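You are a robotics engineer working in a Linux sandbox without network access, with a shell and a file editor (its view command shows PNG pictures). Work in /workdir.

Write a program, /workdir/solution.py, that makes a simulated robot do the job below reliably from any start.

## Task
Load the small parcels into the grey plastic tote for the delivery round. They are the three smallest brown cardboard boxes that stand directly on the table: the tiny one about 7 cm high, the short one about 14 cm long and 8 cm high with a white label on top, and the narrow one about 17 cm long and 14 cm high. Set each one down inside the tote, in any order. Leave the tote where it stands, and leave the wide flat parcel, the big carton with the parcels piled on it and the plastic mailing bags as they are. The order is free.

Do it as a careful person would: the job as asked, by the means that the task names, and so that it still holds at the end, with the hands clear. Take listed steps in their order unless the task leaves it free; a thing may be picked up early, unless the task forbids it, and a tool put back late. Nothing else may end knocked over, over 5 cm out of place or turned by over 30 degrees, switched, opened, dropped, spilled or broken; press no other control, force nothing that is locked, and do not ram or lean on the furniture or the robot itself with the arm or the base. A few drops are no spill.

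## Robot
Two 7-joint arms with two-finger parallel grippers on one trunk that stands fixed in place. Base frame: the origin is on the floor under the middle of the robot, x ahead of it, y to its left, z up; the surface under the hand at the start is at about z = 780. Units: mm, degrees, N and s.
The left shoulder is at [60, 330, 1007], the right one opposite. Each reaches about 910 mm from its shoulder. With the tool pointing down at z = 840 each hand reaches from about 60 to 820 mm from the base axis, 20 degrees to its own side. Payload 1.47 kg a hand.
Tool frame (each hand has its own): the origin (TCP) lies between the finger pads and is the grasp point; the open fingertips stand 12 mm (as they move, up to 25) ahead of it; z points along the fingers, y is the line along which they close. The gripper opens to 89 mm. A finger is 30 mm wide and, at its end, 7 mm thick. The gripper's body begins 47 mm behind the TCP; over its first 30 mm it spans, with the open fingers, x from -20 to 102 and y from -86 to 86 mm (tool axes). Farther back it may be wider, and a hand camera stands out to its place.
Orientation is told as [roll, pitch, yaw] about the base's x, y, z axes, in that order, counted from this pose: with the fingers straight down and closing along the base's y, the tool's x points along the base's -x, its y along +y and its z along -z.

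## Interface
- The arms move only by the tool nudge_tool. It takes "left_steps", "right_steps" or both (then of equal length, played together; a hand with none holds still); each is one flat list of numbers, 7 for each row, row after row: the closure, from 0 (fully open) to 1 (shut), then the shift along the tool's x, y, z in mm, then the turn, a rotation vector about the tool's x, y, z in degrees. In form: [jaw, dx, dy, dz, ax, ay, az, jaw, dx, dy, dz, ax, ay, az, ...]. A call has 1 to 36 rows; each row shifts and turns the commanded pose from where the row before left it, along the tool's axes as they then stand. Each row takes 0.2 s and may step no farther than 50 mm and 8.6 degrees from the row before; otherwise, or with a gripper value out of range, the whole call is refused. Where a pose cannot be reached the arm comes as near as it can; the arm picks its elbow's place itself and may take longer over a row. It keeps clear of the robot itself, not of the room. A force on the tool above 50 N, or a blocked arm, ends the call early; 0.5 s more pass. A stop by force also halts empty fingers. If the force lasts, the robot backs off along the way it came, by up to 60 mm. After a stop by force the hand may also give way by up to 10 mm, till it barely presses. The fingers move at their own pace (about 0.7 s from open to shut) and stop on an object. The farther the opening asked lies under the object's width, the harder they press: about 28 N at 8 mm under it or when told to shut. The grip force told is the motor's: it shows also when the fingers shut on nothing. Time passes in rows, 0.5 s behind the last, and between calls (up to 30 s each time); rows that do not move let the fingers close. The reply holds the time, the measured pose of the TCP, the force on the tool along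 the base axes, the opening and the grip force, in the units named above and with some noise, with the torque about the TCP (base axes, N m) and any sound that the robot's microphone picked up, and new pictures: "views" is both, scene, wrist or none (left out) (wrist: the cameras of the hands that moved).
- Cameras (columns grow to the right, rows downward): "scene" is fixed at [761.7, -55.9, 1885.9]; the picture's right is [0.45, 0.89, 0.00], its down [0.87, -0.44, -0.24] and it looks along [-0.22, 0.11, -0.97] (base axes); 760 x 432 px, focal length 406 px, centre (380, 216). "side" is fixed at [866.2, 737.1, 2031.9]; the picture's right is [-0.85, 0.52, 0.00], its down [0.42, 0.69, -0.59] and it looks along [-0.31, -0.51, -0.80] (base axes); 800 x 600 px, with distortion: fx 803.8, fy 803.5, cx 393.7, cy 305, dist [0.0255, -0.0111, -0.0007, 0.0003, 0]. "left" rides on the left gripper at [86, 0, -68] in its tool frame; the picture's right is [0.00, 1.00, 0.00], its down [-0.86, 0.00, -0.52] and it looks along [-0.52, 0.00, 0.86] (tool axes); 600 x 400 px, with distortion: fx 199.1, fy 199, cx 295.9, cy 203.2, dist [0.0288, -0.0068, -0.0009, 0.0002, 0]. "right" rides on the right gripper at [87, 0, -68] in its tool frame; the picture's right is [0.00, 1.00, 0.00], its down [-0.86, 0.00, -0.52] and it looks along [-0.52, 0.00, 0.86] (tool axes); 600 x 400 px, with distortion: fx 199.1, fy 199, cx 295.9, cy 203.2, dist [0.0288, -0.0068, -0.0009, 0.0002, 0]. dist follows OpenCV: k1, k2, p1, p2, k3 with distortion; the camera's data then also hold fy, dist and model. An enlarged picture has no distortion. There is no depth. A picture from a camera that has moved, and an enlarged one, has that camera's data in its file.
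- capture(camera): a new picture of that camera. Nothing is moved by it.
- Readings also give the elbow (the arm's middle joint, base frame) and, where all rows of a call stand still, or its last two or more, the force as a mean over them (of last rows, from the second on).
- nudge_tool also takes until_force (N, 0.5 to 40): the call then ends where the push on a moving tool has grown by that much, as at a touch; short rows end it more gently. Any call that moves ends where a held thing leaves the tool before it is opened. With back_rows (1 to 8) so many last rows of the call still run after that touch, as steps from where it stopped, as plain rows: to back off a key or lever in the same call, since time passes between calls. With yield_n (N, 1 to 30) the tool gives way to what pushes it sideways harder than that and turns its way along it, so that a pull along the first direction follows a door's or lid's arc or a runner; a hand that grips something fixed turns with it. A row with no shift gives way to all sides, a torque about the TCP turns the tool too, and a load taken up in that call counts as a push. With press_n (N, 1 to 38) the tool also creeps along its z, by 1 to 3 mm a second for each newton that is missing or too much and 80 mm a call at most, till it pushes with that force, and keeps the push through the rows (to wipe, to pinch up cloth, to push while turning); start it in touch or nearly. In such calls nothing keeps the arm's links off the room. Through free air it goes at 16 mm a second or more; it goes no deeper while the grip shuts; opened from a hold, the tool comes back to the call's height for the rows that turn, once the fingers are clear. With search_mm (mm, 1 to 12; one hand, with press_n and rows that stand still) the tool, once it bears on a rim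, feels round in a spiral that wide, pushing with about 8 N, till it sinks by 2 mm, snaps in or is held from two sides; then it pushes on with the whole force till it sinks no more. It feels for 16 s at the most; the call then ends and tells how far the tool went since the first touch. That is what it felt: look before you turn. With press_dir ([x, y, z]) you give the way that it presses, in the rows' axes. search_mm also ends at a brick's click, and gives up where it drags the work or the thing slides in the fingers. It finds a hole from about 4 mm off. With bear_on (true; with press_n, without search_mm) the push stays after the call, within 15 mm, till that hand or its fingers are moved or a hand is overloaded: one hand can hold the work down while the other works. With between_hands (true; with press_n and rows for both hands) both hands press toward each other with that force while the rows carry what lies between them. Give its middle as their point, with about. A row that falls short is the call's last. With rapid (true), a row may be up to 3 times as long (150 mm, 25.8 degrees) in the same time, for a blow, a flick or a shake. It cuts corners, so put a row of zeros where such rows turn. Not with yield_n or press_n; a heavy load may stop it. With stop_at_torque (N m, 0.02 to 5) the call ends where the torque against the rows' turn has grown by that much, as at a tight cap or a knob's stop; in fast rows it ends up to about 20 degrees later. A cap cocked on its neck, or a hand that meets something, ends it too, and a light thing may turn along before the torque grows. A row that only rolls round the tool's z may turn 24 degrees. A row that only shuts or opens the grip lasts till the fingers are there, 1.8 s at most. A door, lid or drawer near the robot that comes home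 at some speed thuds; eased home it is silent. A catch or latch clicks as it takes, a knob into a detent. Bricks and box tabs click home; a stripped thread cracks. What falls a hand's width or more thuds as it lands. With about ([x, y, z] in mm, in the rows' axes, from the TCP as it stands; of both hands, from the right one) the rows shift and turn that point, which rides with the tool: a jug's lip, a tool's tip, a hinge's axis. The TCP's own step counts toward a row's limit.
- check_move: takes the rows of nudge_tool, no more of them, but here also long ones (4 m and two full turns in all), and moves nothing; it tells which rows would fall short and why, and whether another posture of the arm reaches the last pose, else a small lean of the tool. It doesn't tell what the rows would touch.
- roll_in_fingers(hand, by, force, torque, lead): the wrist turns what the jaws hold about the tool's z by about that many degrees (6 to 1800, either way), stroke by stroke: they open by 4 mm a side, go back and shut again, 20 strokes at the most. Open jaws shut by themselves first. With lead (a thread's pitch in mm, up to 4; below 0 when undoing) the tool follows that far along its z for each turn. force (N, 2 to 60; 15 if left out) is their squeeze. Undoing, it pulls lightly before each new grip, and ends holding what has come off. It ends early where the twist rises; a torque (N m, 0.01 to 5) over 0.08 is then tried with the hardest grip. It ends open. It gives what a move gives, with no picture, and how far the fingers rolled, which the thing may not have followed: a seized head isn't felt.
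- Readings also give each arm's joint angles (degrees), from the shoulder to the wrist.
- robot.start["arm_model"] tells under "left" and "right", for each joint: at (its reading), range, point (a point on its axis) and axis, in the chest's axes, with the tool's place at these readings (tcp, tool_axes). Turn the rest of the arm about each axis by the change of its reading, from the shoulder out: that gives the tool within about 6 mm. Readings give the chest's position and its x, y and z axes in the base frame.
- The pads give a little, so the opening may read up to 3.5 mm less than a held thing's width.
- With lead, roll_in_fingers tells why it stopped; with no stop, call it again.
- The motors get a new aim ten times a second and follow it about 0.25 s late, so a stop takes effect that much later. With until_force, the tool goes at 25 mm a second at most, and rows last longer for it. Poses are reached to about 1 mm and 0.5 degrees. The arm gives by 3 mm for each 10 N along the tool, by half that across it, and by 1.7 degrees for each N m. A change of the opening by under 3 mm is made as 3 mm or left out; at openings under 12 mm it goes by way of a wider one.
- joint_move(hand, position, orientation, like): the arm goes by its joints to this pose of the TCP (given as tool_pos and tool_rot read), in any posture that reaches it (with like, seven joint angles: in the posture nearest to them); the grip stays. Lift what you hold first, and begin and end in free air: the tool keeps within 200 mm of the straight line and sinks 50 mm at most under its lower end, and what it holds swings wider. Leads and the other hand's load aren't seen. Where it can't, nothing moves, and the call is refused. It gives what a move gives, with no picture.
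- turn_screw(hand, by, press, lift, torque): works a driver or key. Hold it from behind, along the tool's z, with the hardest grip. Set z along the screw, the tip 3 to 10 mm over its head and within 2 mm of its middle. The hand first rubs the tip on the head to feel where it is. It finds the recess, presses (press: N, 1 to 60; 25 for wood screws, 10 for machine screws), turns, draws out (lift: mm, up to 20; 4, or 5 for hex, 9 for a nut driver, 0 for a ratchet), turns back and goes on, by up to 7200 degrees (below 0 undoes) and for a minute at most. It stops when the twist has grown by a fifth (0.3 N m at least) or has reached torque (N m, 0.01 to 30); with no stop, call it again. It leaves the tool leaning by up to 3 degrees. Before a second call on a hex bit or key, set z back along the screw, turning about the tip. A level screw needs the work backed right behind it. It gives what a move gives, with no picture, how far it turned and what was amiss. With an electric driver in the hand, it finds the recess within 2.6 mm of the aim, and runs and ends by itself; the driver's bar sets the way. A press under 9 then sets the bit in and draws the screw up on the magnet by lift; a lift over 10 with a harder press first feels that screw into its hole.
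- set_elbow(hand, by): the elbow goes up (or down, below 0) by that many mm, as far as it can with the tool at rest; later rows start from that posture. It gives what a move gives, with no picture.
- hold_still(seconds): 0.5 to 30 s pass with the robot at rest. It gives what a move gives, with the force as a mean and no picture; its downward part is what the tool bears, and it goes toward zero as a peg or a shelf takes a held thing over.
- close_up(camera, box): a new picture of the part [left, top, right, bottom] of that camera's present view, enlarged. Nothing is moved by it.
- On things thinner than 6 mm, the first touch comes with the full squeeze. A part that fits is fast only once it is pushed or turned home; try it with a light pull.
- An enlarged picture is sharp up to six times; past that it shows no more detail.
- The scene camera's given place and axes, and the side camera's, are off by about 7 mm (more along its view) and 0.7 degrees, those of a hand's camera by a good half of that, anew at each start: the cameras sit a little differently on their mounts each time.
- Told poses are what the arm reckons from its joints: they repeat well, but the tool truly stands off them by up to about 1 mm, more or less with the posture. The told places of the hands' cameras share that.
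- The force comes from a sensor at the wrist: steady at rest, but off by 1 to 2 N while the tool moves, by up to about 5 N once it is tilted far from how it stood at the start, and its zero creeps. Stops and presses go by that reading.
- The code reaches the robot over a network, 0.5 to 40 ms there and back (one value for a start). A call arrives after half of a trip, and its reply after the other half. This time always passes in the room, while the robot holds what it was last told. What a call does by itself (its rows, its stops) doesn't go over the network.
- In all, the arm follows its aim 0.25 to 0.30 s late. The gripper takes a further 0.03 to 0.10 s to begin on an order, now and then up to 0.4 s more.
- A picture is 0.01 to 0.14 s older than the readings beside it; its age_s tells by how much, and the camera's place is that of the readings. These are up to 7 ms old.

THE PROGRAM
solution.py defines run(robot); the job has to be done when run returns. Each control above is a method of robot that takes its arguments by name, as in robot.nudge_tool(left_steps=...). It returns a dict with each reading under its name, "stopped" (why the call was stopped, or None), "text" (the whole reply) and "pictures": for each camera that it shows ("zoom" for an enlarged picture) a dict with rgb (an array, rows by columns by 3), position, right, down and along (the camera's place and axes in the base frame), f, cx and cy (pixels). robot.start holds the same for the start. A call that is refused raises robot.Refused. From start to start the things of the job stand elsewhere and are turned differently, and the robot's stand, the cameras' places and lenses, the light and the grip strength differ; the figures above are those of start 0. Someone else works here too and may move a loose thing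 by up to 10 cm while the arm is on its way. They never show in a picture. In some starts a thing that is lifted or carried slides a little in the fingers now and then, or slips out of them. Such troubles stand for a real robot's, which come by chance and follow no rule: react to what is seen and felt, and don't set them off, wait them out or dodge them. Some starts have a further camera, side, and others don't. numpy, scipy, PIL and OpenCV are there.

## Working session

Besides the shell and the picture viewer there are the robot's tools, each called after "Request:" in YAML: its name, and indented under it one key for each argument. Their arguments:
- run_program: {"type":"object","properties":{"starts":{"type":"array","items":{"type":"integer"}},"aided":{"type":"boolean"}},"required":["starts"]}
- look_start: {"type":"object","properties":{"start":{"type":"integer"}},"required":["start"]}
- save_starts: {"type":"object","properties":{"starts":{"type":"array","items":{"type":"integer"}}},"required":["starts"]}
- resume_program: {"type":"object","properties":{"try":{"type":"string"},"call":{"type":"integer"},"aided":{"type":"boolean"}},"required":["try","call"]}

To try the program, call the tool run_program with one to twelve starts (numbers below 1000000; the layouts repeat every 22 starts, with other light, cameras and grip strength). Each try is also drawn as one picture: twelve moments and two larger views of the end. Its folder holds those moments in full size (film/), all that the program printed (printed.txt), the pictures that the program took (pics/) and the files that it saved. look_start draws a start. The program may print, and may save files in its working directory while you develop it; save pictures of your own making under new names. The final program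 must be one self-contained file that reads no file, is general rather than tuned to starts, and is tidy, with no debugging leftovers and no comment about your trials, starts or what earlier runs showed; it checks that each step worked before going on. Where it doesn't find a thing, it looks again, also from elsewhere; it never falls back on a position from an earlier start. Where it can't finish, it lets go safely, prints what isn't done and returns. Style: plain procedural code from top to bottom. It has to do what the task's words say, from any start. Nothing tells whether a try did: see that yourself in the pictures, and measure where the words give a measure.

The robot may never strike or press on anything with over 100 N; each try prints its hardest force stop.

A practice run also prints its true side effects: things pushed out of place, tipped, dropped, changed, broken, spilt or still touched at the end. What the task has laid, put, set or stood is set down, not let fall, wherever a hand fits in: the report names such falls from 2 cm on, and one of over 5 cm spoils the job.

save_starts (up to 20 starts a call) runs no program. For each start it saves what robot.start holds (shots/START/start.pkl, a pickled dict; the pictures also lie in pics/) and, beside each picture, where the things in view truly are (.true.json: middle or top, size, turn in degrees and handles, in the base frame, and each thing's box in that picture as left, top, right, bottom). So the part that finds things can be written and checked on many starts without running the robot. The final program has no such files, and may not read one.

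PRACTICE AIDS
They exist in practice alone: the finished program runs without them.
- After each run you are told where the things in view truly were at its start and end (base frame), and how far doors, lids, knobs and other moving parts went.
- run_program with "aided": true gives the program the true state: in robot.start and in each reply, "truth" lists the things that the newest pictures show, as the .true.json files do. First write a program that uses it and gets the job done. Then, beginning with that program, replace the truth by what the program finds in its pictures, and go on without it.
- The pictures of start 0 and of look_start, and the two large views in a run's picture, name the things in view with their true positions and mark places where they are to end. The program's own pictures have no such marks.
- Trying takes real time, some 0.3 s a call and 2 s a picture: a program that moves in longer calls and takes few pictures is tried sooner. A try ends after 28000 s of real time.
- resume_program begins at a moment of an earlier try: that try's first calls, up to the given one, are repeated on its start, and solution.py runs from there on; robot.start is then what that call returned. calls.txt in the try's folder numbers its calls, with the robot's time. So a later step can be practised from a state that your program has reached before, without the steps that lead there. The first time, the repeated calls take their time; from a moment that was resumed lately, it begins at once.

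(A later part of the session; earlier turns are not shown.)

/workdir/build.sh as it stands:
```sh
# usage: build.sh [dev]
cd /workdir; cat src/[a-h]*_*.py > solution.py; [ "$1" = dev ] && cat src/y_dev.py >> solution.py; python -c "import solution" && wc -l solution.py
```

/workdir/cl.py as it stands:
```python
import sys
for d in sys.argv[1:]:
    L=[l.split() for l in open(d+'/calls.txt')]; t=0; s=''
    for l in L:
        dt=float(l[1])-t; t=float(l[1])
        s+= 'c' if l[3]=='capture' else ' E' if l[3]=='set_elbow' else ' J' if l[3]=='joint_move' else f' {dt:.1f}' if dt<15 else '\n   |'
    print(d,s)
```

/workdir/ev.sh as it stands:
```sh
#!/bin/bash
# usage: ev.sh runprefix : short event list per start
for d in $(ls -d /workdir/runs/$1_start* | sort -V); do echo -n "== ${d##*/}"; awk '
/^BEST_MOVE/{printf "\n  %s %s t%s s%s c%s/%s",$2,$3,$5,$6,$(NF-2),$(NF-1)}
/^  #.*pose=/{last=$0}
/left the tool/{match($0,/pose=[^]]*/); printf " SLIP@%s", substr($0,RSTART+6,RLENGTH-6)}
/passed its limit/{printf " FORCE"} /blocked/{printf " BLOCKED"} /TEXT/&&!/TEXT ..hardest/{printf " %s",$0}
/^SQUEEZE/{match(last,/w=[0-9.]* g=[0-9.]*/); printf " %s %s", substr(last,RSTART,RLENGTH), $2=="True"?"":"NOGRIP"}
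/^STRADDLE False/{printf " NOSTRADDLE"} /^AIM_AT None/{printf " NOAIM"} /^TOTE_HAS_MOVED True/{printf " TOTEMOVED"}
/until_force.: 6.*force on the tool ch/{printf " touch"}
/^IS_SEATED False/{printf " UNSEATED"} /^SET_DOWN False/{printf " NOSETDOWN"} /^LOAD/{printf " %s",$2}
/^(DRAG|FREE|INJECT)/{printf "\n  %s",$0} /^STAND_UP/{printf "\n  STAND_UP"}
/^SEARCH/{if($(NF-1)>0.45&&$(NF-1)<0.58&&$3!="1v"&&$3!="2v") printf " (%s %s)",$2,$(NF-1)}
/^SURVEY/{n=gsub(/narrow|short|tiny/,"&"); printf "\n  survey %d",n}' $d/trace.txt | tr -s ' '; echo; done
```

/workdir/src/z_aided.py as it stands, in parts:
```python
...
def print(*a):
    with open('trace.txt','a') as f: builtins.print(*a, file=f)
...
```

```bash
cd /workdir && ./ev.sh 029 | cut -c1-220; grep -A16 -m1 "INJECT" runs/029_start173/trace.txt | cut -c1-200
```

```text
== 029_start121
 survey 3
 short right t10.0, s0.0] c2.1/0
 INJECT shallow 35.0 w=81.9 g=14.2 UNSEATED False
 survey 3
 tiny right t0.0, s0.0] c0.9/0
 INJECT shallow 37.0 w=68.2 g=18.3 UNSEATED False
 survey 3
 tiny right t0.0, s0.0] c0.9/0 w=67.9 g=18.5 True
 short right t10.0, s0.0] c1.0/0 w=81.5 g=13.9 True
 narrow left t0.0, s0.0] c3.4/0
 INJECT shallow 37.0 w=80.0 g=16.5 UNSEATED False
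 survey 3
 narrow right t0.0, s0.0] c15.6/0 w=80.0 g=16.2 True (tiny 0.57)
 survey 3
== 029_start129
 survey 3
 tiny right t30.0, s27.0] c7.4/0
 INJECT shallow 31.0 w=68.0 g=17.0 True
 short right t0.0, s0.0] c1.4/0
 INJECT shallow 37.0 w=81.6 g=13.8 UNSEATED SLIP@700.4, -60.6, 1036.2, 107.2, 1.4 TEXT ['heard: thud'] NOSETDOWN False
 survey 3
 short right t0.0, s0.0] c1.4/0
 INJECT shallow 37.0 w=83.6 g=11.9 UNSEATED SLIP@618.1, -90.7, 1026.3, 110.6, 0.3 TEXT ['heard: thud'] NOSETDOWN False
 survey 3
 short right t0.0, s0.0] c1.4/0 w=83.6 g=12.6 True
 narrow right t0.0, s0.0] c1.6/0
 INJECT shallow 37.0 w=79.9 g=16.8 UNSEATED touch NOSETDOWN False
 survey 3
 narrow right t0.0, s0.0] c1.8/0 w=79.9 g=16.5 SLIP@586.9, 56.5, 1009.2, 108.4, -0.2 False
 survey 3
 narrow right t0.0, s0.0] c1.6/0 w=79.9 g=17.1 True (tiny 0.53)
 survey 3
== 029_start131
 survey 3
 tiny right t0.0, s-9.0] c3.0/0
 INJECT shallow 37.0 w=68.1 g=16.5 UNSEATED False
 survey 3
 short left t5.0, s0.0] c0.9/0
 INJECT shallow 36.0 w=81.2 g=16.5 UNSEATED False
 survey 3
 tiny right t0.0, s-9.0] c3.0/0 w=68.1 g=18.3 True
 short right t0.0, s12.8] c2.6/0 w=81.7 g=15.4 True
 narrow right t0.0, s0.0] c0.1/0
 INJECT shallow 37.0 w=80.0 g=17.1 UNSEATED False
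 survey 3
 narrow right t0.0, s0.0] c0.1/0 w=80.0 g=16.2 True
 survey 3
== 029_start155
 survey 3
 tiny right t0.0, s0.0] c1.0/0
 INJECT shallow 37.0 w=68.0 g=16.3 SLIP@651.5, -120.5, 966.4, 11.5, -0.2 False (tiny 0.47)
 survey 3
 short right t20.0, s0.0] c1.5/0
 INJECT shallow 33.0 w=81.5 g=14.1 UNSEATED False (tiny 0.47)
 survey 3
 short left t15.0, s0.0] c1.1/0 w=81.5 g=13.9 True
 tiny right t0.0, s0.0] c1.3/0
 INJECT shallow 37.0 w=68.0 g=16.6 UNSEATED False (tiny 0.47)
 survey 3
 tiny right t0.0, s0.0] c1.5/0 w=68.0 g=17.7 True
 narrow left t0.0, s0.0] c3.3/0
 INJECT shallow 37.0 w=79.9 g=16.9 SLIP@630.2, 144.8, 984.0, -48.2, -0.2 False (narrow 0.48)
 survey 3
 narrow left t0.0, s0.0] c6.6/0 w=79.9 g=16.7 True
 survey 3
== 029_start173 (carton 0.50) (tiny 0.57)
 survey 3
 tiny right t35.0, s27.0] c8.4/0
 INJECT shallow 30.0 w=67.9 g=19.2 True
 short right t0.0, s0.0] c1.4/0
 INJECT shallow 37.0 w=81.9 g=12.6 UNSEATED SLIP@699.5, -61.2, 962.8, 106.2, 0.7 TEXT ['heard: thud'] NOSETDOWN False (carton 0.56)
 survey 3
 short right t0.0, s0.0] c1.4/0 w=81.9 g=12.9 True
 narrow right t0.0, s0.0] c2.6/0
 INJECT shallow 37.0 w=80.5 g=19.8 UNSEATED False (carton 0.56)
 survey 3
 narrow right t0.0, s0.0] c1.8/0 w=80.1 g=19.5 True (carton 0.56) (tiny 0.55)
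 survey 3
== 029_start176 (carton 0.50) (tiny 0.49) (tiny 0.49) (tiny 0.54)
 survey 3
 tiny right t30.0, s27.0] c14.1/0
 INJECT shallow 31.0 w=67.8 g=16.9 UNSEATED False (carton 0.48) (tiny 0.56)
 survey 3
 tiny right t20.0, s9.0] c2.1/0
 INJECT shallow 33.0 w=67.8 g=16.1 True
 short right t0.0, s0.0] c3.7/0
 INJECT shallow 37.0 w=81.3 g=16.6 UNSEATED False (carton 0.54)
 survey 3
 short right t0.0, s0.0] c4.6/0 w=81.3 g=16.7 True
 narrow left t0.0, s0.0] c1.3/0
 INJECT shallow 37.0 w=80.3 g=16.7 SLIP@698.9, 112.8, 1131.1, 3.5, 12.6 TEXT ['heard: thud'] False (carton 0.54) (narrow 0.52)
 survey 3
 narrow left t10.0, s0.0] c1.8/0 w=80.0 g=16.3 True (carton 0.56)
 survey 3
INJECT shallow 30.0
STRADDLE True 0.0s
  #24 [84.3] right n=3 {} pose=[812.4, -222.6, 857.0, 69.6, 34.9] w=67.9 g=19.2 F=[-1.0, -0.5, -0.5] T=[0.08, -0.07, -0.03] q=[1, 61, -2, 49, 39, 62, -86] stop=
SQUEEZE True 0.0s
  #25 [87.3] right n=12 {} pose=[798.5, -216.5, 1092.2, 69.5, 37.9] w=67.9 g=18.8 F=[-1.4, -0.2, -1.5] T=[0.02, -0.14, -0.1] q=[-1, 52, 0, 31, 35, 79, -74] stop=
  #26 pic 9 right
IS_SEATED True 0.5s
  #27 [91.6] right n=16 {} pose=[382.7, -160.5, 1096.8, 109.3, 35.0] w=67.9 g=19.1 F=[0.0, 0.3, -1.6] T=[-0.03, 0.05, 0.03] q=[6, -21, 0, 121, 34, 89, -107] stop=
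  #28 pic 10 right
  #29 pic 11 scene
SEARCH tote 2v [379.4, -258.8, 780.0, 109.4, 400.0, 300.0, 180.0] 0.77 0.4s
TOTE_HAS_MOVED False 0.5s
  #30 [93.1] right n=0 {'hand': 'right', 'by': 400} pose=[382.8, -160.5, 1096.8, 109.3, 35.0] w=67.9 g=19.4 F=[0.1, 0.3, -1.8] T=[0.0, 0.08, 0.04] q=[6, -21, 0, 121, 34, 89, -107] stop=
  #31 [103.1] right n=15 {'until_force': 6} pose=[383.4, -158.8, 876.3, 109.3, 35.0] w=67.9 g=18.9 F=[0.3, 0.3, -1.6] T=[-0.03, 0.09, 0.05] q=[9, -7, 1, 144, 42, 58, -127] stop=
  #32 [104.7] right n=26 {'until_force': 5} pose=[383.5, -159.0, 870.1, 109.3, 35.0] w=67.9 g=19.8 F=[-0.2, 0.7, -1.7] T=[-0.05, 0.04, 0.04] q=[9, -6, 1, 144, 43, 57, -128] stop=row 5 (right hand): th
  #33 [106.6] right n=19 {'until_force': 10} pose=[384.1, -160.2, 861.8, 109.2, 35.2] w=67.9 g=18.8 F=[0.5, 0.6, -0.5] T=[-0.08, 0.07, 0.05] q=[9, -5, 1, 145, 44, 55, -130] stop=row 7 (right hand): th
SET_DOWN True 0.0s
```

```bash
cd /workdir && ./build.sh && diff bak/solution_pure_1840.py solution.py; awk 'length>120{print FILENAME": "FNR}' solution.py; python -m pyflakes solution.py 2>&1 | head; cp -r src bak/src_2050; cp solution.py bak/solution_pure_2050.py; python -c "
import random; random.seed(5)
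out=[]
for k in list(range(22))*2:
    if k==17: continue
    n=random.randrange(300,45000)*22+k; out.append(n)
random.shuffle(out); print(out)"
```

```text
1204 solution.py
846,847c846,852
< def find_parcel(state, views, name, world, enough):
<     """Look for a parcel where it is likeliest first, then anywhere and lying on any of its faces; its box, or None."""
---
> def is_sighting(world, box, score, enough):
>     """In the tote the light is poor, but there is nothing to mistake for a parcel: less likeness will do there."""
>     return score > enough or score > FAINT and in_tote(box, world["tote"])
> 
> 
> def find_parcel(state, views, name, world):
>     """Look for a parcel where it is likeliest first, then anywhere and on any of its faces; its box and likeness."""
855c860
<     best = (None, enough)
---
>     best = (None, 0.0)
857,862c862,866
<         box, score = max((search(views, name, shape, world, area) for shape in shapes), key=lambda fit: fit[1])
<         # In the tote the light is poor, but there is nothing to mistake for a parcel.
<         if score > FOUND or score > FAINT and in_tote(box, world["tote"]):
<             return box
<         best = max(best, (box, score), key=lambda fit: fit[1])
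<     return best[0]
---
>         fit = max((search(views, name, shape, world, area) for shape in shapes), key=lambda fit: fit[1])
>         if is_sighting(world, *fit, FOUND):
>             return fit
>         best = max(best, fit, key=lambda fit: fit[1])
>     return best
866,867c870,872
<     """Everything that the views show, the large things first so that the small ones are not mistaken for them."""
<     world = {}
---
>     """Everything that the views show: the large things and the sure sightings first, so that no part of them is
>     taken for something else."""
>     world, scores = {}, {}
874,875c879,884
<         box = find_parcel(state, views, name, world, enough)
<         if box is not None:
---
>         box, scores[name] = find_parcel(state, views, name, world)
>         if scores[name] > FOUND:
>             world[name] = box
>     for name in sorted(others(scores, *world), key=scores.get, reverse=True):
>         box, score = find_parcel(state, views, name, world)
>         if is_sighting(world, box, score, enough):
900a910,923
> def is_seated(view, name, box, grip):
>     """Whether a held parcel still sits well between the pads, judged by the likeliest way that it may have slid
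>     and turned in them."""
>     (position, axes), pose = view["tool"], grasp_pose(box, grip)
>     eye, eye_axes = (view["position"] - position) @ axes, view["axes"] @ axes
>     slides = itertools.product(turn_xy(np.outer(range(-24, 25, 4), [1, 0]), box[3]), range(-4, 55, 2))
>     boxes = box + np.array([[*along, -down, 0, 0, 0, 0] for along, down in slides])
>     views = [dict(view, position=pose[:3] + turned @ eye, axes=eye_axes @ turned.T)
>              for turned in tool_axes(pose + np.outer(range(-44, 45, 2), np.eye(5)[4]))]
>     outline = shape_of(None, box[4:])
>     scores = np.max([likeness([turned], name, outline, boxes, "wide") for turned in views], axis=0)
>     return scores[boxes[:, 2] + box[6] > pose[2]].max() > scores.max() - 0.15
> 
> 
1056c1079,1081
<         if lift(state, hand, box, grip, shift):
---
>         lifted = lift(state, hand, box, grip, shift)
>         # One that hangs by its edge is put back for a new grip, rather than risked over the tote.
>         if lifted and (state["misses"][name] or is_seated(look(state, hand), name, box, grip)):
python3.13: No module named pyflakes
[25519, 423718, 677936, 946685, 790586, 246639, 206675, 896839, 595057, 317278, 362112, 365669, 319066, 48405, 153622, 555581, 197264, 245736, 568088, 110314, 189277, 308587, 904684, 834105, 14270, 81365, 647954, 523514, 942290, 770796, 897520, 232748, 236703, 409554, 374881, 366100, 269107, 458831, 169829, 682893, 9165, 542642]
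```

Request:
run_program:
  starts: [25519,423718,677936,946685,790586,246639,206675,896839,595057,317278,362112,365669]

```text
start 25519: the program ran to its end; ended at 570 s after 206 calls; force stops 0; side effects: none; picture: runs/030_start25519/film.png
truly, at the start (base frame, mm): narrow parcel middle [501.0, 114.0, 849.0], turned -16.0 degrees; tote top [350.0, -300.0, 784.0], turned -90.0 degrees; short parcel middle [594.0, -88.0, 822.0], turned -2.0 degrees; tiny parcel middle [720.0, -93.0, 813.0], turned -60.0 degrees; tote box middle [350.0, -300.0, 870.0], turned -90.0 degrees
truly, at the end (base frame, mm): narrow parcel middle [387.0, -371.0, 853.0], turned 0.0 degrees; tote top [350.0, -300.0, 784.0], turned -90.0 degrees; short parcel middle [314.0, -225.0, 826.0], turned -91.0 degrees; tiny parcel middle [278.0, -381.0, 817.0], turned 180.0 degrees
The tiny parcel has left the fingers; looking for it again.
The tiny parcel has left the fingers; looking for it again.
The narrow parcel has left the fingers; looking for it again.
The narrow parcel has left the fingers; looking for it again.
All three parcels are set down in the tote.

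start 423718: the program ran to its end; ended at 272 s after 94 calls; force stops 0; side effects: none; picture: runs/030_start423718/film.png
truly, at the start (base frame, mm): narrow parcel middle [655.0, 176.0, 849.0], turned -141.0 degrees; tote top [400.0, -200.0, 784.0], turned -90.0 degrees; short parcel middle [668.0, -132.0, 822.0], turned 82.0 degrees; tiny parcel middle [822.0, -98.0, 813.0], turned -111.0 degrees; tote box middle [400.0, -200.0, 870.0], turned -90.0 degrees; right elastic cord middle [426.0, 781.0, 744.0]
truly, at the end (base frame, mm): narrow parcel middle [426.0, -128.0, 853.0], turned -179.0 degrees; tote top [400.0, -200.0, 784.0], turned -90.0 degrees; short parcel middle [366.0, -271.0, 826.0], turned 91.0 degrees; tiny parcel middle [329.0, -115.0, 817.0], turned 0.0 degrees
All three parcels are set down in the tote.

start 677936: the program ran to its end; ended at 270 s after 93 calls; force stops 0; side effects: none; picture: runs/030_start677936/film.png
truly, at the start (base frame, mm): narrow parcel middle [600.0, 107.0, 849.0], turned -5.0 degrees; tote top [400.0, -250.0, 784.0], turned -90.0 degrees; short parcel middle [753.0, -143.0, 822.0], turned 172.0 degrees; tiny parcel middle [620.0, -178.0, 813.0], turned 177.0 degrees; tote box middle [400.0, -250.0, 870.0], turned -90.0 degrees; right elastic cord middle [426.0, 731.0, 744.0]; mailing bag middle [647.0, -575.0, 795.0], turned -70.0 degrees
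truly, at the end (base frame, mm): narrow parcel middle [424.0, -236.0, 853.0], turned -90.0 degrees; tote top [400.0, -250.0, 784.0], turned -90.0 degrees; short parcel middle [371.0, -332.0, 826.0], turned 89.0 degrees; tiny parcel middle [434.0, -129.0, 817.0], turned 90.0 degrees
All three parcels are set down in the tote.

start 946685: the program ran to its end; ended at 256 s after 94 calls; force stops 0; side effects: none; picture: runs/030_start946685/film.png
truly, at the start (base frame, mm): narrow parcel middle [584.0, 130.0, 849.0], turned -76.0 degrees; tote top [400.0, -200.0, 784.0], turned -90.0 degrees; short parcel middle [647.0, -25.0, 822.0], turned 49.0 degrees; tiny parcel middle [822.0, -98.0, 813.0], turned -111.0 degrees; tote box middle [400.0, -200.0, 870.0], turned -90.0 degrees
truly, at the end (base frame, mm): narrow parcel middle [408.0, -176.0, 853.0], turned -90.0 degrees; tote top [400.0, -200.0, 784.0], turned -90.0 degrees; short parcel middle [353.0, -284.0, 826.0], turned 90.0 degrees; tiny parcel middle [364.0, -78.0, 817.0], turned -90.0 degrees
All three parcels are set down in the tote.

start 790586: the program ran to its end; ended at 348 s after 121 calls; force stops 0; side effects: none; picture: runs/030_start790586/film.png
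truly, at the start (base frame, mm): narrow parcel middle [650.0, 77.0, 849.0], turned -152.0 degrees; tote top [363.0, -159.0, 784.0], turned 88.0 degrees; short parcel middle [673.0, -222.0, 822.0], turned -84.0 degrees; tiny parcel middle [822.0, -198.0, 813.0], turned -111.0 degrees; tote box middle [363.0, -159.0, 870.0], turned 88.0 degrees; right elastic cord middle [426.0, 681.0, 744.0]; wide flat parcel middle [776.0, -385.0, 811.0], turned -98.0 degrees; mailing bag middle [647.0, -625.0, 795.0], turned -70.0 degrees
truly, at the end (base frame, mm): narrow parcel middle [403.0, -74.0, 853.0], turned 178.0 degrees; tote top [363.0, -159.0, 784.0], turned 88.0 degrees; short parcel middle [361.0, -231.0, 826.0], turned -92.0 degrees; tiny parcel middle [298.0, -72.0, 817.0], turned -2.0 degrees
The narrow parcel has left the fingers; looking for it again.
All three parcels are set down in the tote.

start 246639: the program ran to its end; ended at 265 s after 94 calls; force stops 0; side effects: none; picture: runs/030_start246639/film.png
truly, at the start (base frame, mm): narrow parcel middle [508.0, 121.0, 849.0], turned -161.0 degrees; tote top [378.0, -260.0, 784.0], turned 109.0 degrees; short parcel middle [699.0, -60.0, 822.0], turned -163.0 degrees; tiny parcel middle [822.0, -198.0, 813.0], turned -111.0 degrees; tote box middle [378.0, -260.0, 870.0], turned 109.0 degrees; wide flat parcel middle [776.0, -385.0, 811.0], turned -98.0 degrees; mailing bag middle [647.0, -625.0, 795.0], turned -70.0 degrees
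truly, at the end (base frame, mm): narrow parcel middle [338.0, -258.0, 853.0], turned 109.0 degrees; tote top [378.0, -260.0, 784.0], turned 109.0 degrees; short parcel middle [359.0, -352.0, 826.0], turned 110.0 degrees; tiny parcel middle [305.0, -157.0, 817.0], turned -71.0 degrees
All three parcels are set down in the tote.

start 206675: the program ran to its end; ended at 258 s after 94 calls; force stops 0; side effects: none; picture: runs/030_start206675/film.png
truly, at the start (base frame, mm): narrow parcel middle [513.0, 79.0, 849.0], turned -130.0 degrees; tote top [400.0, -250.0, 784.0], turned -90.0 degrees; short parcel middle [686.0, 1.0, 822.0], turned 7.0 degrees; tiny parcel middle [822.0, -148.0, 813.0], turned -111.0 degrees; tote box middle [400.0, -250.0, 870.0], turned -90.0 degrees
truly, at the end (base frame, mm): narrow parcel middle [410.0, -238.0, 853.0], turned -90.0 degrees; tote top [400.0, -250.0, 784.0], turned -90.0 degrees; short parcel middle [364.0, -334.0, 826.0], turned -90.0 degrees; tiny parcel middle [365.0, -128.0, 817.0], turned -90.0 degrees
All three parcels are set down in the tote.

start 896839: the program ran to its end; ended at 262 s after 94 calls; force stops 0; side effects: none; picture: runs/030_start896839/film.png
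truly, at the start (base frame, mm): narrow parcel middle [564.0, 125.0, 849.0], turned 154.0 degrees; tote top [400.0, -250.0, 784.0], turned -90.0 degrees; short parcel middle [675.0, -102.0, 822.0], turned -74.0 degrees; tiny parcel middle [822.0, -148.0, 813.0], turned -111.0 degrees; tote box middle [400.0, -250.0, 870.0], turned -90.0 degrees
truly, at the end (base frame, mm): narrow parcel middle [437.0, -169.0, 853.0], turned -180.0 degrees; tote top [400.0, -250.0, 784.0], turned -90.0 degrees; short parcel middle [364.0, -321.0, 826.0], turned -90.0 degrees; tiny parcel middle [332.0, -166.0, 817.0], turned 0.0 degrees
All three parcels are set down in the tote.

start 595057: the program ran to its end; ended at 265 s after 96 calls; force stops 0; side effects: none; picture: runs/030_start595057/film.png
truly, at the start (base frame, mm): narrow parcel middle [581.0, 231.0, 849.0], turned -138.0 degrees; tote top [400.0, -200.0, 784.0], turned -90.0 degrees; short parcel middle [730.0, 10.0, 822.0], turned -101.0 degrees; tiny parcel middle [653.0, -120.0, 813.0], turned -169.0 degrees; tote box middle [400.0, -200.0, 870.0], turned -90.0 degrees; right elastic cord middle [426.0, 781.0, 744.0]; wide flat parcel middle [776.0, -285.0, 811.0], turned -98.0 degrees
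truly, at the end (base frame, mm): narrow parcel middle [437.0, -125.0, 853.0], turned 180.0 degrees; tote top [400.0, -200.0, 784.0], turned -90.0 degrees; short parcel middle [409.0, -271.0, 826.0], turned -90.0 degrees; tiny parcel middle [341.0, -137.0, 817.0], turned 180.0 degrees
All three parcels are set down in the tote.

start 317278: the program ran to its end; ended at 255 s after 95 calls; force stops 0; side effects: none; picture: runs/030_start317278/film.png
truly, at the start (base frame, mm): narrow parcel middle [650.0, 77.0, 849.0], turned -152.0 degrees; tote top [363.0, -159.0, 784.0], turned 88.0 degrees; short parcel middle [673.0, -222.0, 822.0], turned -84.0 degrees; tiny parcel middle [822.0, -198.0, 813.0], turned -111.0 degrees; tote box middle [363.0, -159.0, 870.0], turned 88.0 degrees; right elastic cord middle [426.0, 681.0, 744.0]; wide flat parcel middle [776.0, -385.0, 811.0], turned -98.0 degrees; mailing bag middle [647.0, -625.0, 795.0], turned -70.0 degrees
truly, at the end (base frame, mm): narrow parcel middle [404.0, -89.0, 853.0], turned 178.0 degrees; tote top [363.0, -159.0, 784.0], turned 88.0 degrees; short parcel middle [361.0, -231.0, 826.0], turned -92.0 degrees; tiny parcel middle [295.0, -71.0, 817.0], turned -3.0 degrees
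All three parcels are set down in the tote.

start 362112: the program ran to its end; ended at 259 s after 93 calls; force stops 0; side effects: none; picture: runs/030_start362112/film.png
truly, at the start (base frame, mm): narrow parcel middle [692.0, 80.0, 849.0], turned 82.0 degrees; tote top [400.0, -300.0, 784.0], turned -90.0 degrees; short parcel middle [709.0, -130.0, 822.0], turned -6.0 degrees; tiny parcel middle [822.0, -198.0, 813.0], turned -111.0 degrees; tote box middle [400.0, -300.0, 870.0], turned -90.0 degrees; right elastic cord middle [426.0, 681.0, 744.0]; wide flat parcel middle [776.0, -385.0, 811.0], turned -98.0 degrees
truly, at the end (base frame, mm): narrow parcel middle [426.0, -311.0, 853.0], turned 90.0 degrees; tote top [400.0, -300.0, 784.0], turned -90.0 degrees; short parcel middle [412.0, -214.0, 826.0], turned -90.0 degrees; tiny parcel middle [366.0, -418.0, 817.0], turned 90.0 degrees
All three parcels are set down in the tote.

start 365669: the program ran to its end; ended at 254 s after 93 calls; force stops 0; side effects: none; picture: runs/030_start365669/film.png
truly, at the start (base frame, mm): narrow parcel middle [513.0, 79.0, 849.0], turned -130.0 degrees; tote top [400.0, -250.0, 784.0], turned -90.0 degrees; short parcel middle [686.0, 1.0, 822.0], turned 7.0 degrees; tiny parcel middle [822.0, -148.0, 813.0], turned -111.0 degrees; tote box middle [400.0, -250.0, 870.0], turned -90.0 degrees
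truly, at the end (base frame, mm): narrow parcel middle [438.0, -175.0, 853.0], turned 179.0 degrees; tote top [400.0, -250.0, 784.0], turned -90.0 degrees; short parcel middle [400.0, -321.0, 826.0], turned -91.0 degrees; tiny parcel middle [328.0, -164.0, 817.0], turned -1.0 degrees
All three parcels are set down in the tote.
```

```bash
cd /workdir; python cl.py runs/030_start25519 runs/030_start790586 | cut -c1-330; python - <<'EOF'
import glob,cv2,numpy as np
ims=[]
for d in ('runs/030_start25519','runs/030_start790586'):
    P=sorted(glob.glob(d+'/pics/*.png'))
    for i,f in enumerate(P):
        # the last right-hand lookout of each survey: scene picture followed by three right pictures after two left ones
        if f.endswith('scene.png') and i>=2 and P[i-1].endswith('left.png') and P[i-2].endswith('left.png') and i+3<len(P) and all(p.endswith('right.png') for p in P[i+1:i+4]):
            im=cv2.imread(f); cv2.putText(im,f[5:].replace('/pics',''),(5,20),0,0.6,(0,255,255),2); ims.append(cv2.resize(im,(640,364)))
while len(ims)%3: ims.append(ims[0]*0)
cv2.imwrite('v.png',np.vstack([np.hstack(ims[i:i+3]) for i in range(0,len(ims),3)]))
EOF
```

```text
runs/030_start25519  7.0 5.4c 2.0c 4.4c 4.4c 3.2c 2.3c
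   | 4.0 E 4.6c 5.4c 1.7 4.4 1.5 2.0 1.4 1.9 1.8 4.4 2.9c 2.0c 3.7c 1.4 4.4c 3.2c 2.2c
   | 4.0 E 4.5c 5.5c 1.6 4.4 1.9 1.8 1.3 2.0 1.8 4.6 J 3.0c 2.1c 3.7c 1.5 4.4c 3.2c 2.2c
   | 5.4 E 4.5c 5.4c 1.7 4.3 1.4 3.2c 5.7cc E 10.0 4.5 1.4 2.0 2.3c 3.2 4.6 E 3.8c 5.5c 1.7 4.4 1.4 1.1 3.2c 4.2cc E 10.0 4.2 1.4 1.9 2.4c 5.4 1.3 5.0 E 1.6c 5.6c 1.7 4.3 1.6 3.2 1.4 4.3 3.0c 2.1c 3.7c 4.5c 3.2c 2.2c
   | E 1.6c 5.5c 1.6 4.4 1.6 1.9 1.4 2.0 1.3 4.6 J 2.9c 2.0c 3.7 Jc 4.5c 3.2c 2.2c
   | E 1.6c 5.6c 1.7 4.3 1.6 3.2c 5.0cc E 9.9 3.4 1.4 1.3 2.0 2.0c 5.0 J 3.0c 2.0c 3.7c 4.4c 3.2c 2.2c
   |
runs/030_start790586  5.2 J 6.7c 2.0c 4.4c 4.5c 3.2c 2.2c
   | E 3.7c 5.5c 1.7 4.4 1.3 1.7 3.1c 3.9cc E 10.0 4.8 1.3 2.0 2.3c 2.0 4.8 E 4.4c 5.6c 1.6 3.8 1.5 3.2c 5.0cc E 10.0 4.0 1.3 2.0 2.3c 7.5 J 4.1 E 1.6c 5.5c 1.7 4.3 1.9 2.2 1.3 1.9 1.4 2.9c 2.0c 3.6c 1.4 4.4c 3.2c 2.2c
   | 4.4 E 1.5c 5.5c 1.6 4.4 1.5 3.1c 3.9cc E 10.0 4.9 1.3 1.9 2.0c 3.6c 2.0c 3.7c 4.4c 3.2c 2.2c
   |
```

View /workdir/v.png

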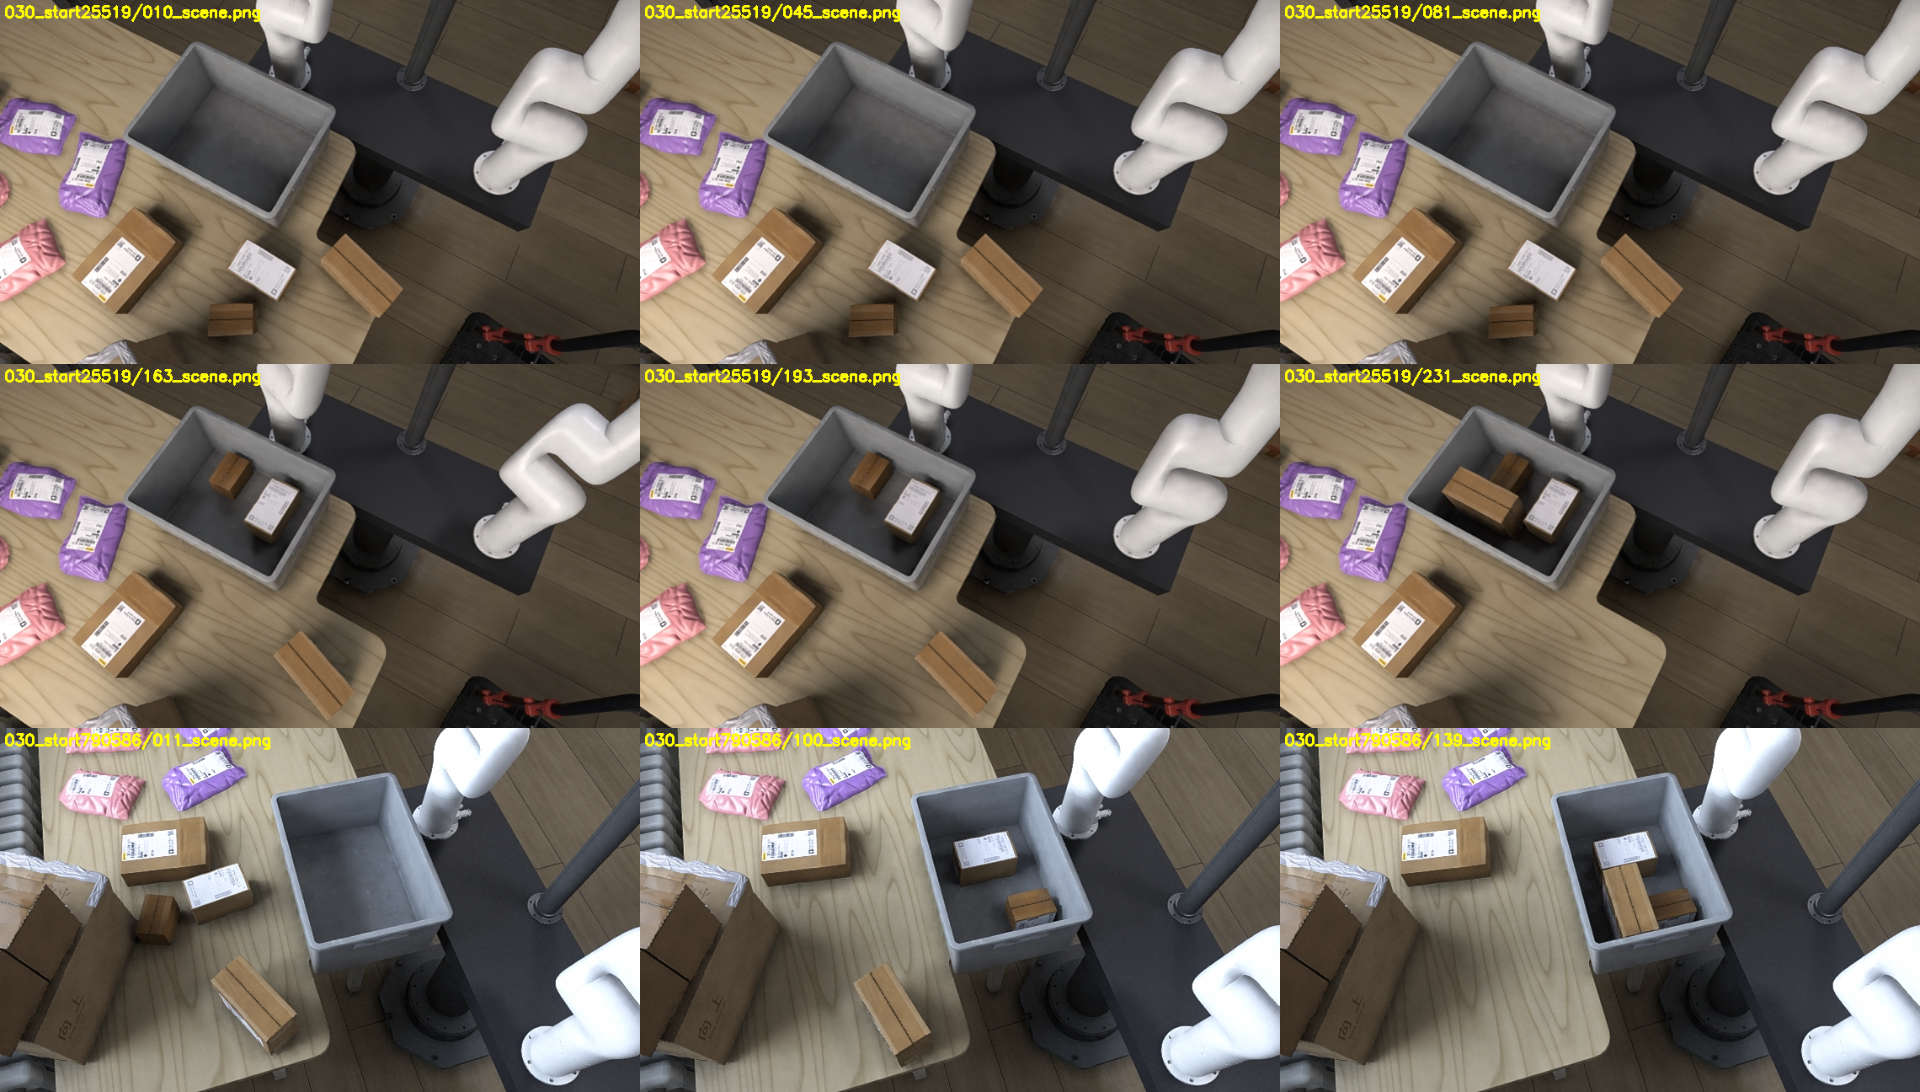

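Request:
run_program:
  starts: [319066,48405,153622,555581,197264,245736,568088,110314,189277,308587,904684,834105]

```text
start 319066: the program ran to its end; ended at 531 s after 177 calls; force stops 0; side effects: none; picture: runs/031_start319066/film.png
truly, at the start (base frame, mm): narrow parcel middle [683.0, 187.0, 849.0], turned 94.0 degrees; tote top [400.0, -250.0, 784.0], turned -90.0 degrees; short parcel middle [658.0, -91.0, 822.0], turned -73.0 degrees; tiny parcel middle [822.0, -148.0, 813.0], turned -111.0 degrees; tote box middle [400.0, -250.0, 870.0], turned -90.0 degrees; right elastic cord middle [426.0, 731.0, 744.0]
truly, at the end (base frame, mm): narrow parcel middle [438.0, -237.0, 868.0], turned 89.0 degrees; tote top [402.0, -250.0, 784.0], turned -90.0 degrees; short parcel middle [413.0, -333.0, 826.0], turned -91.0 degrees; tiny parcel middle [368.0, -128.0, 817.0], turned -90.0 degrees
The narrow parcel has left the fingers; looking for it again.
The narrow parcel has left the fingers; looking for it again.
All three parcels are set down in the tote.

start 48405: the program ran to its end; ended at 318 s after 123 calls; force stops 0; side effects: none; picture: runs/031_start48405/film.png
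truly, at the start (base frame, mm): narrow parcel middle [598.0, 156.0, 849.0], turned -48.0 degrees; tote top [400.0, -200.0, 784.0], turned -90.0 degrees; short parcel middle [655.0, -49.0, 822.0], turned -65.0 degrees; tiny parcel middle [822.0, -98.0, 813.0], turned -111.0 degrees; tote box middle [400.0, -200.0, 870.0], turned -90.0 degrees; right elastic cord middle [426.0, 781.0, 744.0]; wide flat parcel middle [776.0, -285.0, 811.0], turned -98.0 degrees
truly, at the end (base frame, mm): narrow parcel middle [362.0, -112.0, 853.0], turned 0.0 degrees; tote top [400.0, -200.0, 784.0], turned -90.0 degrees; short parcel middle [400.0, -270.0, 826.0], turned -90.0 degrees; tiny parcel middle [458.0, -137.0, 817.0], turned 180.0 degrees
The tiny parcel has left the fingers; looking for it again.
All three parcels are set down in the tote.

start 153622: the program ran to its end; ended at 313 s after 117 calls; force stops 0; side effects: none; picture: runs/031_start153622/film.png
truly, at the start (base frame, mm): narrow parcel middle [592.0, 31.0, 849.0], turned 103.0 degrees; tote top [350.0, -300.0, 784.0], turned -90.0 degrees; short parcel middle [628.0, -100.0, 822.0], turned -105.0 degrees; tiny parcel middle [712.0, -229.0, 813.0], turned -149.0 degrees; tote box middle [350.0, -300.0, 870.0], turned -90.0 degrees; right elastic cord middle [376.0, 681.0, 744.0]
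truly, at the end (base frame, mm): narrow parcel middle [387.0, -226.0, 853.0], turned 0.0 degrees; tote top [350.0, -300.0, 784.0], turned -90.0 degrees; short parcel middle [349.0, -370.0, 826.0], turned -90.0 degrees; tiny parcel middle [290.0, -237.0, 817.0], turned 179.0 degrees
The narrow parcel has left the fingers; looking for it again.
All three parcels are set down in the tote.

start 555581: the program ran to its end; ended at 250 s after 93 calls; force stops 0; side effects: none; picture: runs/031_start555581/film.png
truly, at the start (base frame, mm): narrow parcel middle [598.0, 190.0, 849.0], turned 96.0 degrees; tote top [414.0, -250.0, 784.0], turned -90.0 degrees; short parcel middle [698.0, -10.0, 822.0], turned 109.0 degrees; tiny parcel middle [685.0, -154.0, 813.0], turned 143.0 degrees; tote box middle [414.0, -250.0, 870.0], turned -90.0 degrees; right elastic cord middle [426.0, 731.0, 744.0]
truly, at the end (base frame, mm): narrow parcel middle [451.0, -178.0, 853.0], turned 0.0 degrees; tote top [414.0, -250.0, 784.0], turned -90.0 degrees; short parcel middle [380.0, -324.0, 826.0], turned 91.0 degrees; tiny parcel middle [355.0, -167.0, 817.0], turned -180.0 degrees
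All three parcels are set down in the tote.

start 197264: the program ran to its end; ended at 278 s after 99 calls; force stops 0; side effects: none; picture: runs/031_start197264/film.png
truly, at the start (base frame, mm): narrow parcel middle [621.0, 97.0, 849.0], turned -121.0 degrees; tote top [478.0, -280.0, 784.0], turned 96.0 degrees; short parcel middle [808.0, -53.0, 822.0], turned 82.0 degrees; tiny parcel middle [815.0, -231.0, 813.0], turned 5.0 degrees; tote box middle [478.0, -280.0, 870.0], turned 96.0 degrees; right elastic cord middle [476.0, 681.0, 744.0]; wide flat parcel middle [826.0, -385.0, 811.0], turned -98.0 degrees
truly, at the end (base frame, mm): narrow parcel middle [435.0, -201.0, 853.0], turned -174.0 degrees; tote top [478.0, -280.0, 784.0], turned 96.0 degrees; short parcel middle [500.0, -349.0, 826.0], turned 96.0 degrees; tiny parcel middle [517.0, -180.0, 817.0], turned 96.0 degrees
All three parcels are set down in the tote.

start 245736: the program ran to its end; ended at 249 s after 94 calls; force stops 0; side effects: none; picture: runs/031_start245736/film.png
truly, at the start (base frame, mm): narrow parcel middle [592.0, 31.0, 849.0], turned 103.0 degrees; tote top [350.0, -300.0, 784.0], turned -90.0 degrees; short parcel middle [628.0, -100.0, 822.0], turned -105.0 degrees; tiny parcel middle [712.0, -229.0, 813.0], turned -149.0 degrees; tote box middle [350.0, -300.0, 870.0], turned -90.0 degrees; mailing bag middle [597.0, -625.0, 795.0], turned -70.0 degrees; wide flat parcel middle [726.0, -385.0, 811.0], turned -98.0 degrees
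truly, at the end (base frame, mm): narrow parcel middle [388.0, -212.0, 853.0], turned 1.0 degrees; tote top [350.0, -300.0, 784.0], turned -90.0 degrees; short parcel middle [352.0, -372.0, 826.0], turned -90.0 degrees; tiny parcel middle [293.0, -238.0, 817.0], turned 180.0 degrees
All three parcels are set down in the tote.

start 568088: the program ran to its end; ended at 258 s after 95 calls; force stops 0; side effects: none; picture: runs/031_start568088/film.png
truly, at the start (base frame, mm): narrow parcel middle [527.0, 175.0, 849.0], turned 163.0 degrees; tote top [376.0, -171.0, 784.0], turned 81.0 degrees; short parcel middle [758.0, 16.0, 822.0], turned -90.0 degrees; tiny parcel middle [776.0, -130.0, 813.0], turned 29.0 degrees; tote box middle [376.0, -171.0, 870.0], turned 81.0 degrees; wide flat parcel middle [776.0, -285.0, 811.0], turned -98.0 degrees
truly, at the end (base frame, mm): narrow parcel middle [339.0, -249.0, 853.0], turned 83.0 degrees; tote top [376.0, -171.0, 784.0], turned 81.0 degrees; short parcel middle [341.0, -79.0, 826.0], turned 81.0 degrees; tiny parcel middle [414.0, -175.0, 817.0], turned 171.0 degrees
All three parcels are set down in the tote.

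start 110314: the program ran to its end; ended at 258 s after 93 calls; force stops 0; side effects: none; picture: runs/031_start110314/film.png
truly, at the start (base frame, mm): narrow parcel middle [600.0, 107.0, 849.0], turned -5.0 degrees; tote top [400.0, -250.0, 784.0], turned -90.0 degrees; short parcel middle [753.0, -143.0, 822.0], turned 172.0 degrees; tiny parcel middle [620.0, -178.0, 813.0], turned 177.0 degrees; tote box middle [400.0, -250.0, 870.0], turned -90.0 degrees; right elastic cord middle [426.0, 731.0, 744.0]
truly, at the end (base frame, mm): narrow parcel middle [438.0, -164.0, 853.0], turned 0.0 degrees; tote top [400.0, -250.0, 784.0], turned -90.0 degrees; short parcel middle [424.0, -319.0, 826.0], turned 90.0 degrees; tiny parcel middle [330.0, -200.0, 817.0], turned 180.0 degrees
All three parcels are set down in the tote.

start 189277: the program ran to its end; ended at 270 s after 96 calls; force stops 0; side effects: none; picture: runs/031_start189277/film.png
truly, at the start (base frame, mm): narrow parcel middle [504.0, 121.0, 849.0], turned -42.0 degrees; tote top [381.0, -237.0, 784.0], turned 88.0 degrees; short parcel middle [722.0, 9.0, 822.0], turned -68.0 degrees; tiny parcel middle [669.0, -130.0, 813.0], turned 20.0 degrees; tote box middle [381.0, -237.0, 870.0], turned 88.0 degrees; wide flat parcel middle [776.0, -335.0, 811.0], turned -98.0 degrees; mailing bag middle [647.0, -575.0, 795.0], turned -70.0 degrees
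truly, at the end (base frame, mm): narrow parcel middle [417.0, -308.0, 853.0], turned -2.0 degrees; tote top [381.0, -237.0, 784.0], turned 88.0 degrees; short parcel middle [408.0, -165.0, 826.0], turned -92.0 degrees; tiny parcel middle [319.0, -318.0, 817.0], turned -1.0 degrees
All three parcels are set down in the tote.

start 308587: the program ran to its end; ended at 257 s after 93 calls; force stops 0; side effects: none; picture: runs/031_start308587/film.png
truly, at the start (base frame, mm): narrow parcel middle [598.0, 190.0, 849.0], turned 96.0 degrees; tote top [414.0, -250.0, 784.0], turned -90.0 degrees; short parcel middle [698.0, -10.0, 822.0], turned 109.0 degrees; tiny parcel middle [685.0, -154.0, 813.0], turned 143.0 degrees; tote box middle [414.0, -250.0, 870.0], turned -90.0 degrees; wide flat parcel middle [776.0, -335.0, 811.0], turned -98.0 degrees
truly, at the end (base frame, mm): narrow parcel middle [455.0, -236.0, 853.0], turned 90.0 degrees; tote top [414.0, -250.0, 784.0], turned -90.0 degrees; short parcel middle [368.0, -333.0, 826.0], turned 90.0 degrees; tiny parcel middle [440.0, -139.0, 817.0], turned 90.0 degrees
All three parcels are set down in the tote.

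start 904684: the program ran to its end; ended at 406 s after 154 calls; force stops 0; side effects: none; picture: runs/031_start904684/film.png
truly, at the start (base frame, mm): narrow parcel middle [683.0, 187.0, 849.0], turned 95.0 degrees; tote top [400.0, -250.0, 784.0], turned -90.0 degrees; short parcel middle [658.0, -91.0, 822.0], turned -73.0 degrees; tiny parcel middle [822.0, -148.0, 813.0], turned -111.0 degrees; tote box middle [400.0, -250.0, 870.0], turned -90.0 degrees; right elastic cord middle [426.0, 732.0, 744.0]
truly, at the end (base frame, mm): narrow parcel middle [436.0, -236.0, 853.0], turned 90.0 degrees; tote top [400.0, -250.0, 784.0], turned -90.0 degrees; short parcel middle [351.0, -331.0, 826.0], turned -90.0 degrees; tiny parcel middle [363.0, -153.0, 834.0], turned 25.0 degrees
The short parcel has left the fingers; looking for it again.
The tiny parcel has left the fingers; looking for it again.
All three parcels are set down in the tote.

start 834105: the program ran to its end; ended at 250 s after 93 calls; force stops 0; side effects: none; picture: runs/031_start834105/film.png
truly, at the start (base frame, mm): narrow parcel middle [508.0, 121.0, 849.0], turned -161.0 degrees; tote top [378.0, -260.0, 784.0], turned 109.0 degrees; short parcel middle [699.0, -60.0, 822.0], turned -163.0 degrees; tiny parcel middle [822.0, -198.0, 813.0], turned -111.0 degrees; tote box middle [378.0, -260.0, 870.0], turned 109.0 degrees
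truly, at the end (base frame, mm): narrow parcel middle [385.0, -243.0, 853.0], turned 108.0 degrees; tote top [378.0, -260.0, 784.0], turned 109.0 degrees; short parcel middle [360.0, -354.0, 826.0], turned 108.0 degrees; tiny parcel middle [306.0, -154.0, 817.0], turned -71.0 degrees
All three parcels are set down in the tote.
```

```bash
cd /workdir; python cl.py runs/031_start319066 runs/031_start904684 runs/031_start48405 runs/031_start153622 | cut -c1-400; cat > sv.py <<'EOF'
# scene picture of each survey of the given pure runs
import glob,cv2,sys,numpy as np
ims=[]
for d in sys.argv[1:]:
    P=sorted(glob.glob(d+'/pics/*.png'))
    for i,f in enumerate(P):
        if i>4 and f.endswith('scene.png') and P[i-1].endswith('left.png') and P[i-2].endswith('left.png') and i+3<len(P) and all(p.endswith('right.png') for p in P[i+1:i+4]):
            im=cv2.imread(f); cv2.putText(im,f[5:].replace('/pics',''),(5,20),0,0.7,(0,255,255),2); ims.append(cv2.resize(im,(500,284)))
while len(ims)%4: ims.append(ims[0]*0)
cv2.imwrite('v.png',np.vstack([np.hstack(ims[i:i+4]) for i in range(0,len(ims),4)]))
EOF
python sv.py runs/031_start319066 runs/031_start904684 runs/031_start48405 runs/031_start153622
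```

```text
runs/031_start319066  7.2 6.7c 2.0c 4.2c 4.4c 3.2c 2.2c
   | 4.4 E 4.5c 5.7c 1.7 4.0 1.5 3.4c 4.3cc E 9.8 4.1 1.3 2.0 2.3c 1.9 4.0 E 3.7c 5.3c 1.6 4.3 1.3 1.4 3.2c 4.1cc E 9.9 4.3 1.4 1.9 2.4c 3.2 3.7 E 1.6c 5.5c 1.6 4.4 1.5 3.2 1.3 2.6c 2.0c 3.7c 4.4c 3.2c 2.2c
   | 1.8 4.6 E 5.0 6.3 1.8 5.2 E 5.0 6.5 6.1 1.4 1.9 1.8 3.5 1.8 1.9 1.8 3.9 1.8 2.9c 2.0c 3.7c 4.4c 3.2c 2.2c
   | E 1.3c 5.5c 1.7 4.3 1.6 1.7 1.4 1.9 1.4 5.5 3.0c 2.1c 3.7c 4.4c 3.2c 2.2c
   | E 1.4c 5.5c 1.6 4.4 1.5 3.2c 4.7cc E 9.9 3.6 1.4 1.9 2.0c 3.4 2.9c 2.0c 3.7c 4.5c 3.2c 2.2c
   | J
runs/031_start904684  7.0 6.8c 2.0c 4.3c 4.5c 3.3c 2.2c
   | E 3.7c 5.4c 1.6 4.4 1.3 1.4 2.3 1.3 2.0 1.4 4.4 2.9c 2.1c 3.6c 4.5c 3.2c 2.2c
   | 4.4 E 4.5c 5.4c 1.7 3.9 6.0 1.4 2.0 1.4 1.9 1.6 4.8 J 3.0c 2.0c 3.7c 1.4 4.4c 3.2c 2.2c
   | E 3.9c 5.5c 1.7 4.4 1.4 1.3 1.4 3.2c 4.7cc E 10.0 3.4 1.2 1.4 2.0 2.1c 2.3 4.2 E 3.3c 5.4c 1.6 4.1 1.4 1.2 3.1c 5.3cc E 10.0 4.4 1.4 1.9 2.2c 1.7 4.9 E 1.5c 5.6c 1.6 3.8 1.9 3.4c 4.5cc E 9.8 4.4 1.4 2.0 1.9c 3.2 J 3.0c 2.0c 3.7c 4.4c 3.3c 2.2c
   |
runs/031_start48405  7.4 6.3c 2.0c 4.3c 4.4c 3.2c 2.2c
   | E 3.7c 5.3c 1.5 4.4 1.3 1.3 3.1c 4.1cc E 9.9 3.6 1.3 1.3 1.9 2.2c 1.8 4.6 E 4.6c 5.4c 1.5 3.7 1.6 1.7 1.3 1.9 2.0 5.1 2.9c 2.0c 3.6c 1.4 4.3c 3.2c 2.2c
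   | 4.1 E 4.5c 5.4c 1.6 4.0 1.8 3.1c 4.2cc E 9.8 3.2 1.4 1.4 1.9 2.1c 3.9 5.9 E 1.5c 5.5c 1.7 4.3 1.5 3.4c 4.5cc E 9.9 4.0 1.3 1.9 1.9c 3.7c 2.0c 3.7c 1.4 4.3c 3.2c 2.2c
   |
runs/031_start153622  7.2 6.9c 2.0c 4.0c 4.4c 3.2c 2.2c
   | E 3.7c 5.4c 1.6 4.3 1.4 1.1 3.2c 4.1cc E 10.0 4.4 1.3 2.0 2.3c 2.0 3.7 E 4.4c 5.4c 1.5 4.4 1.5 3.2c 4.2cc E 9.9 3.6 1.3 2.0 2.3c 3.6 4.1 E 1.5c 5.3c 1.6 4.3 1.6 2.1 1.3 3.0c 2.0c 3.7c 1.5 4.3c 3.2c 2.2c
   | 4.1 E 1.7c 5.5c 1.6 4.4 1.8 3.2c 4.9cc E 10.0 4.9 1.3 2.0 1.9c 3.7c 2.0c 3.6c 4.4c 3.3c 2.2c
   |
```

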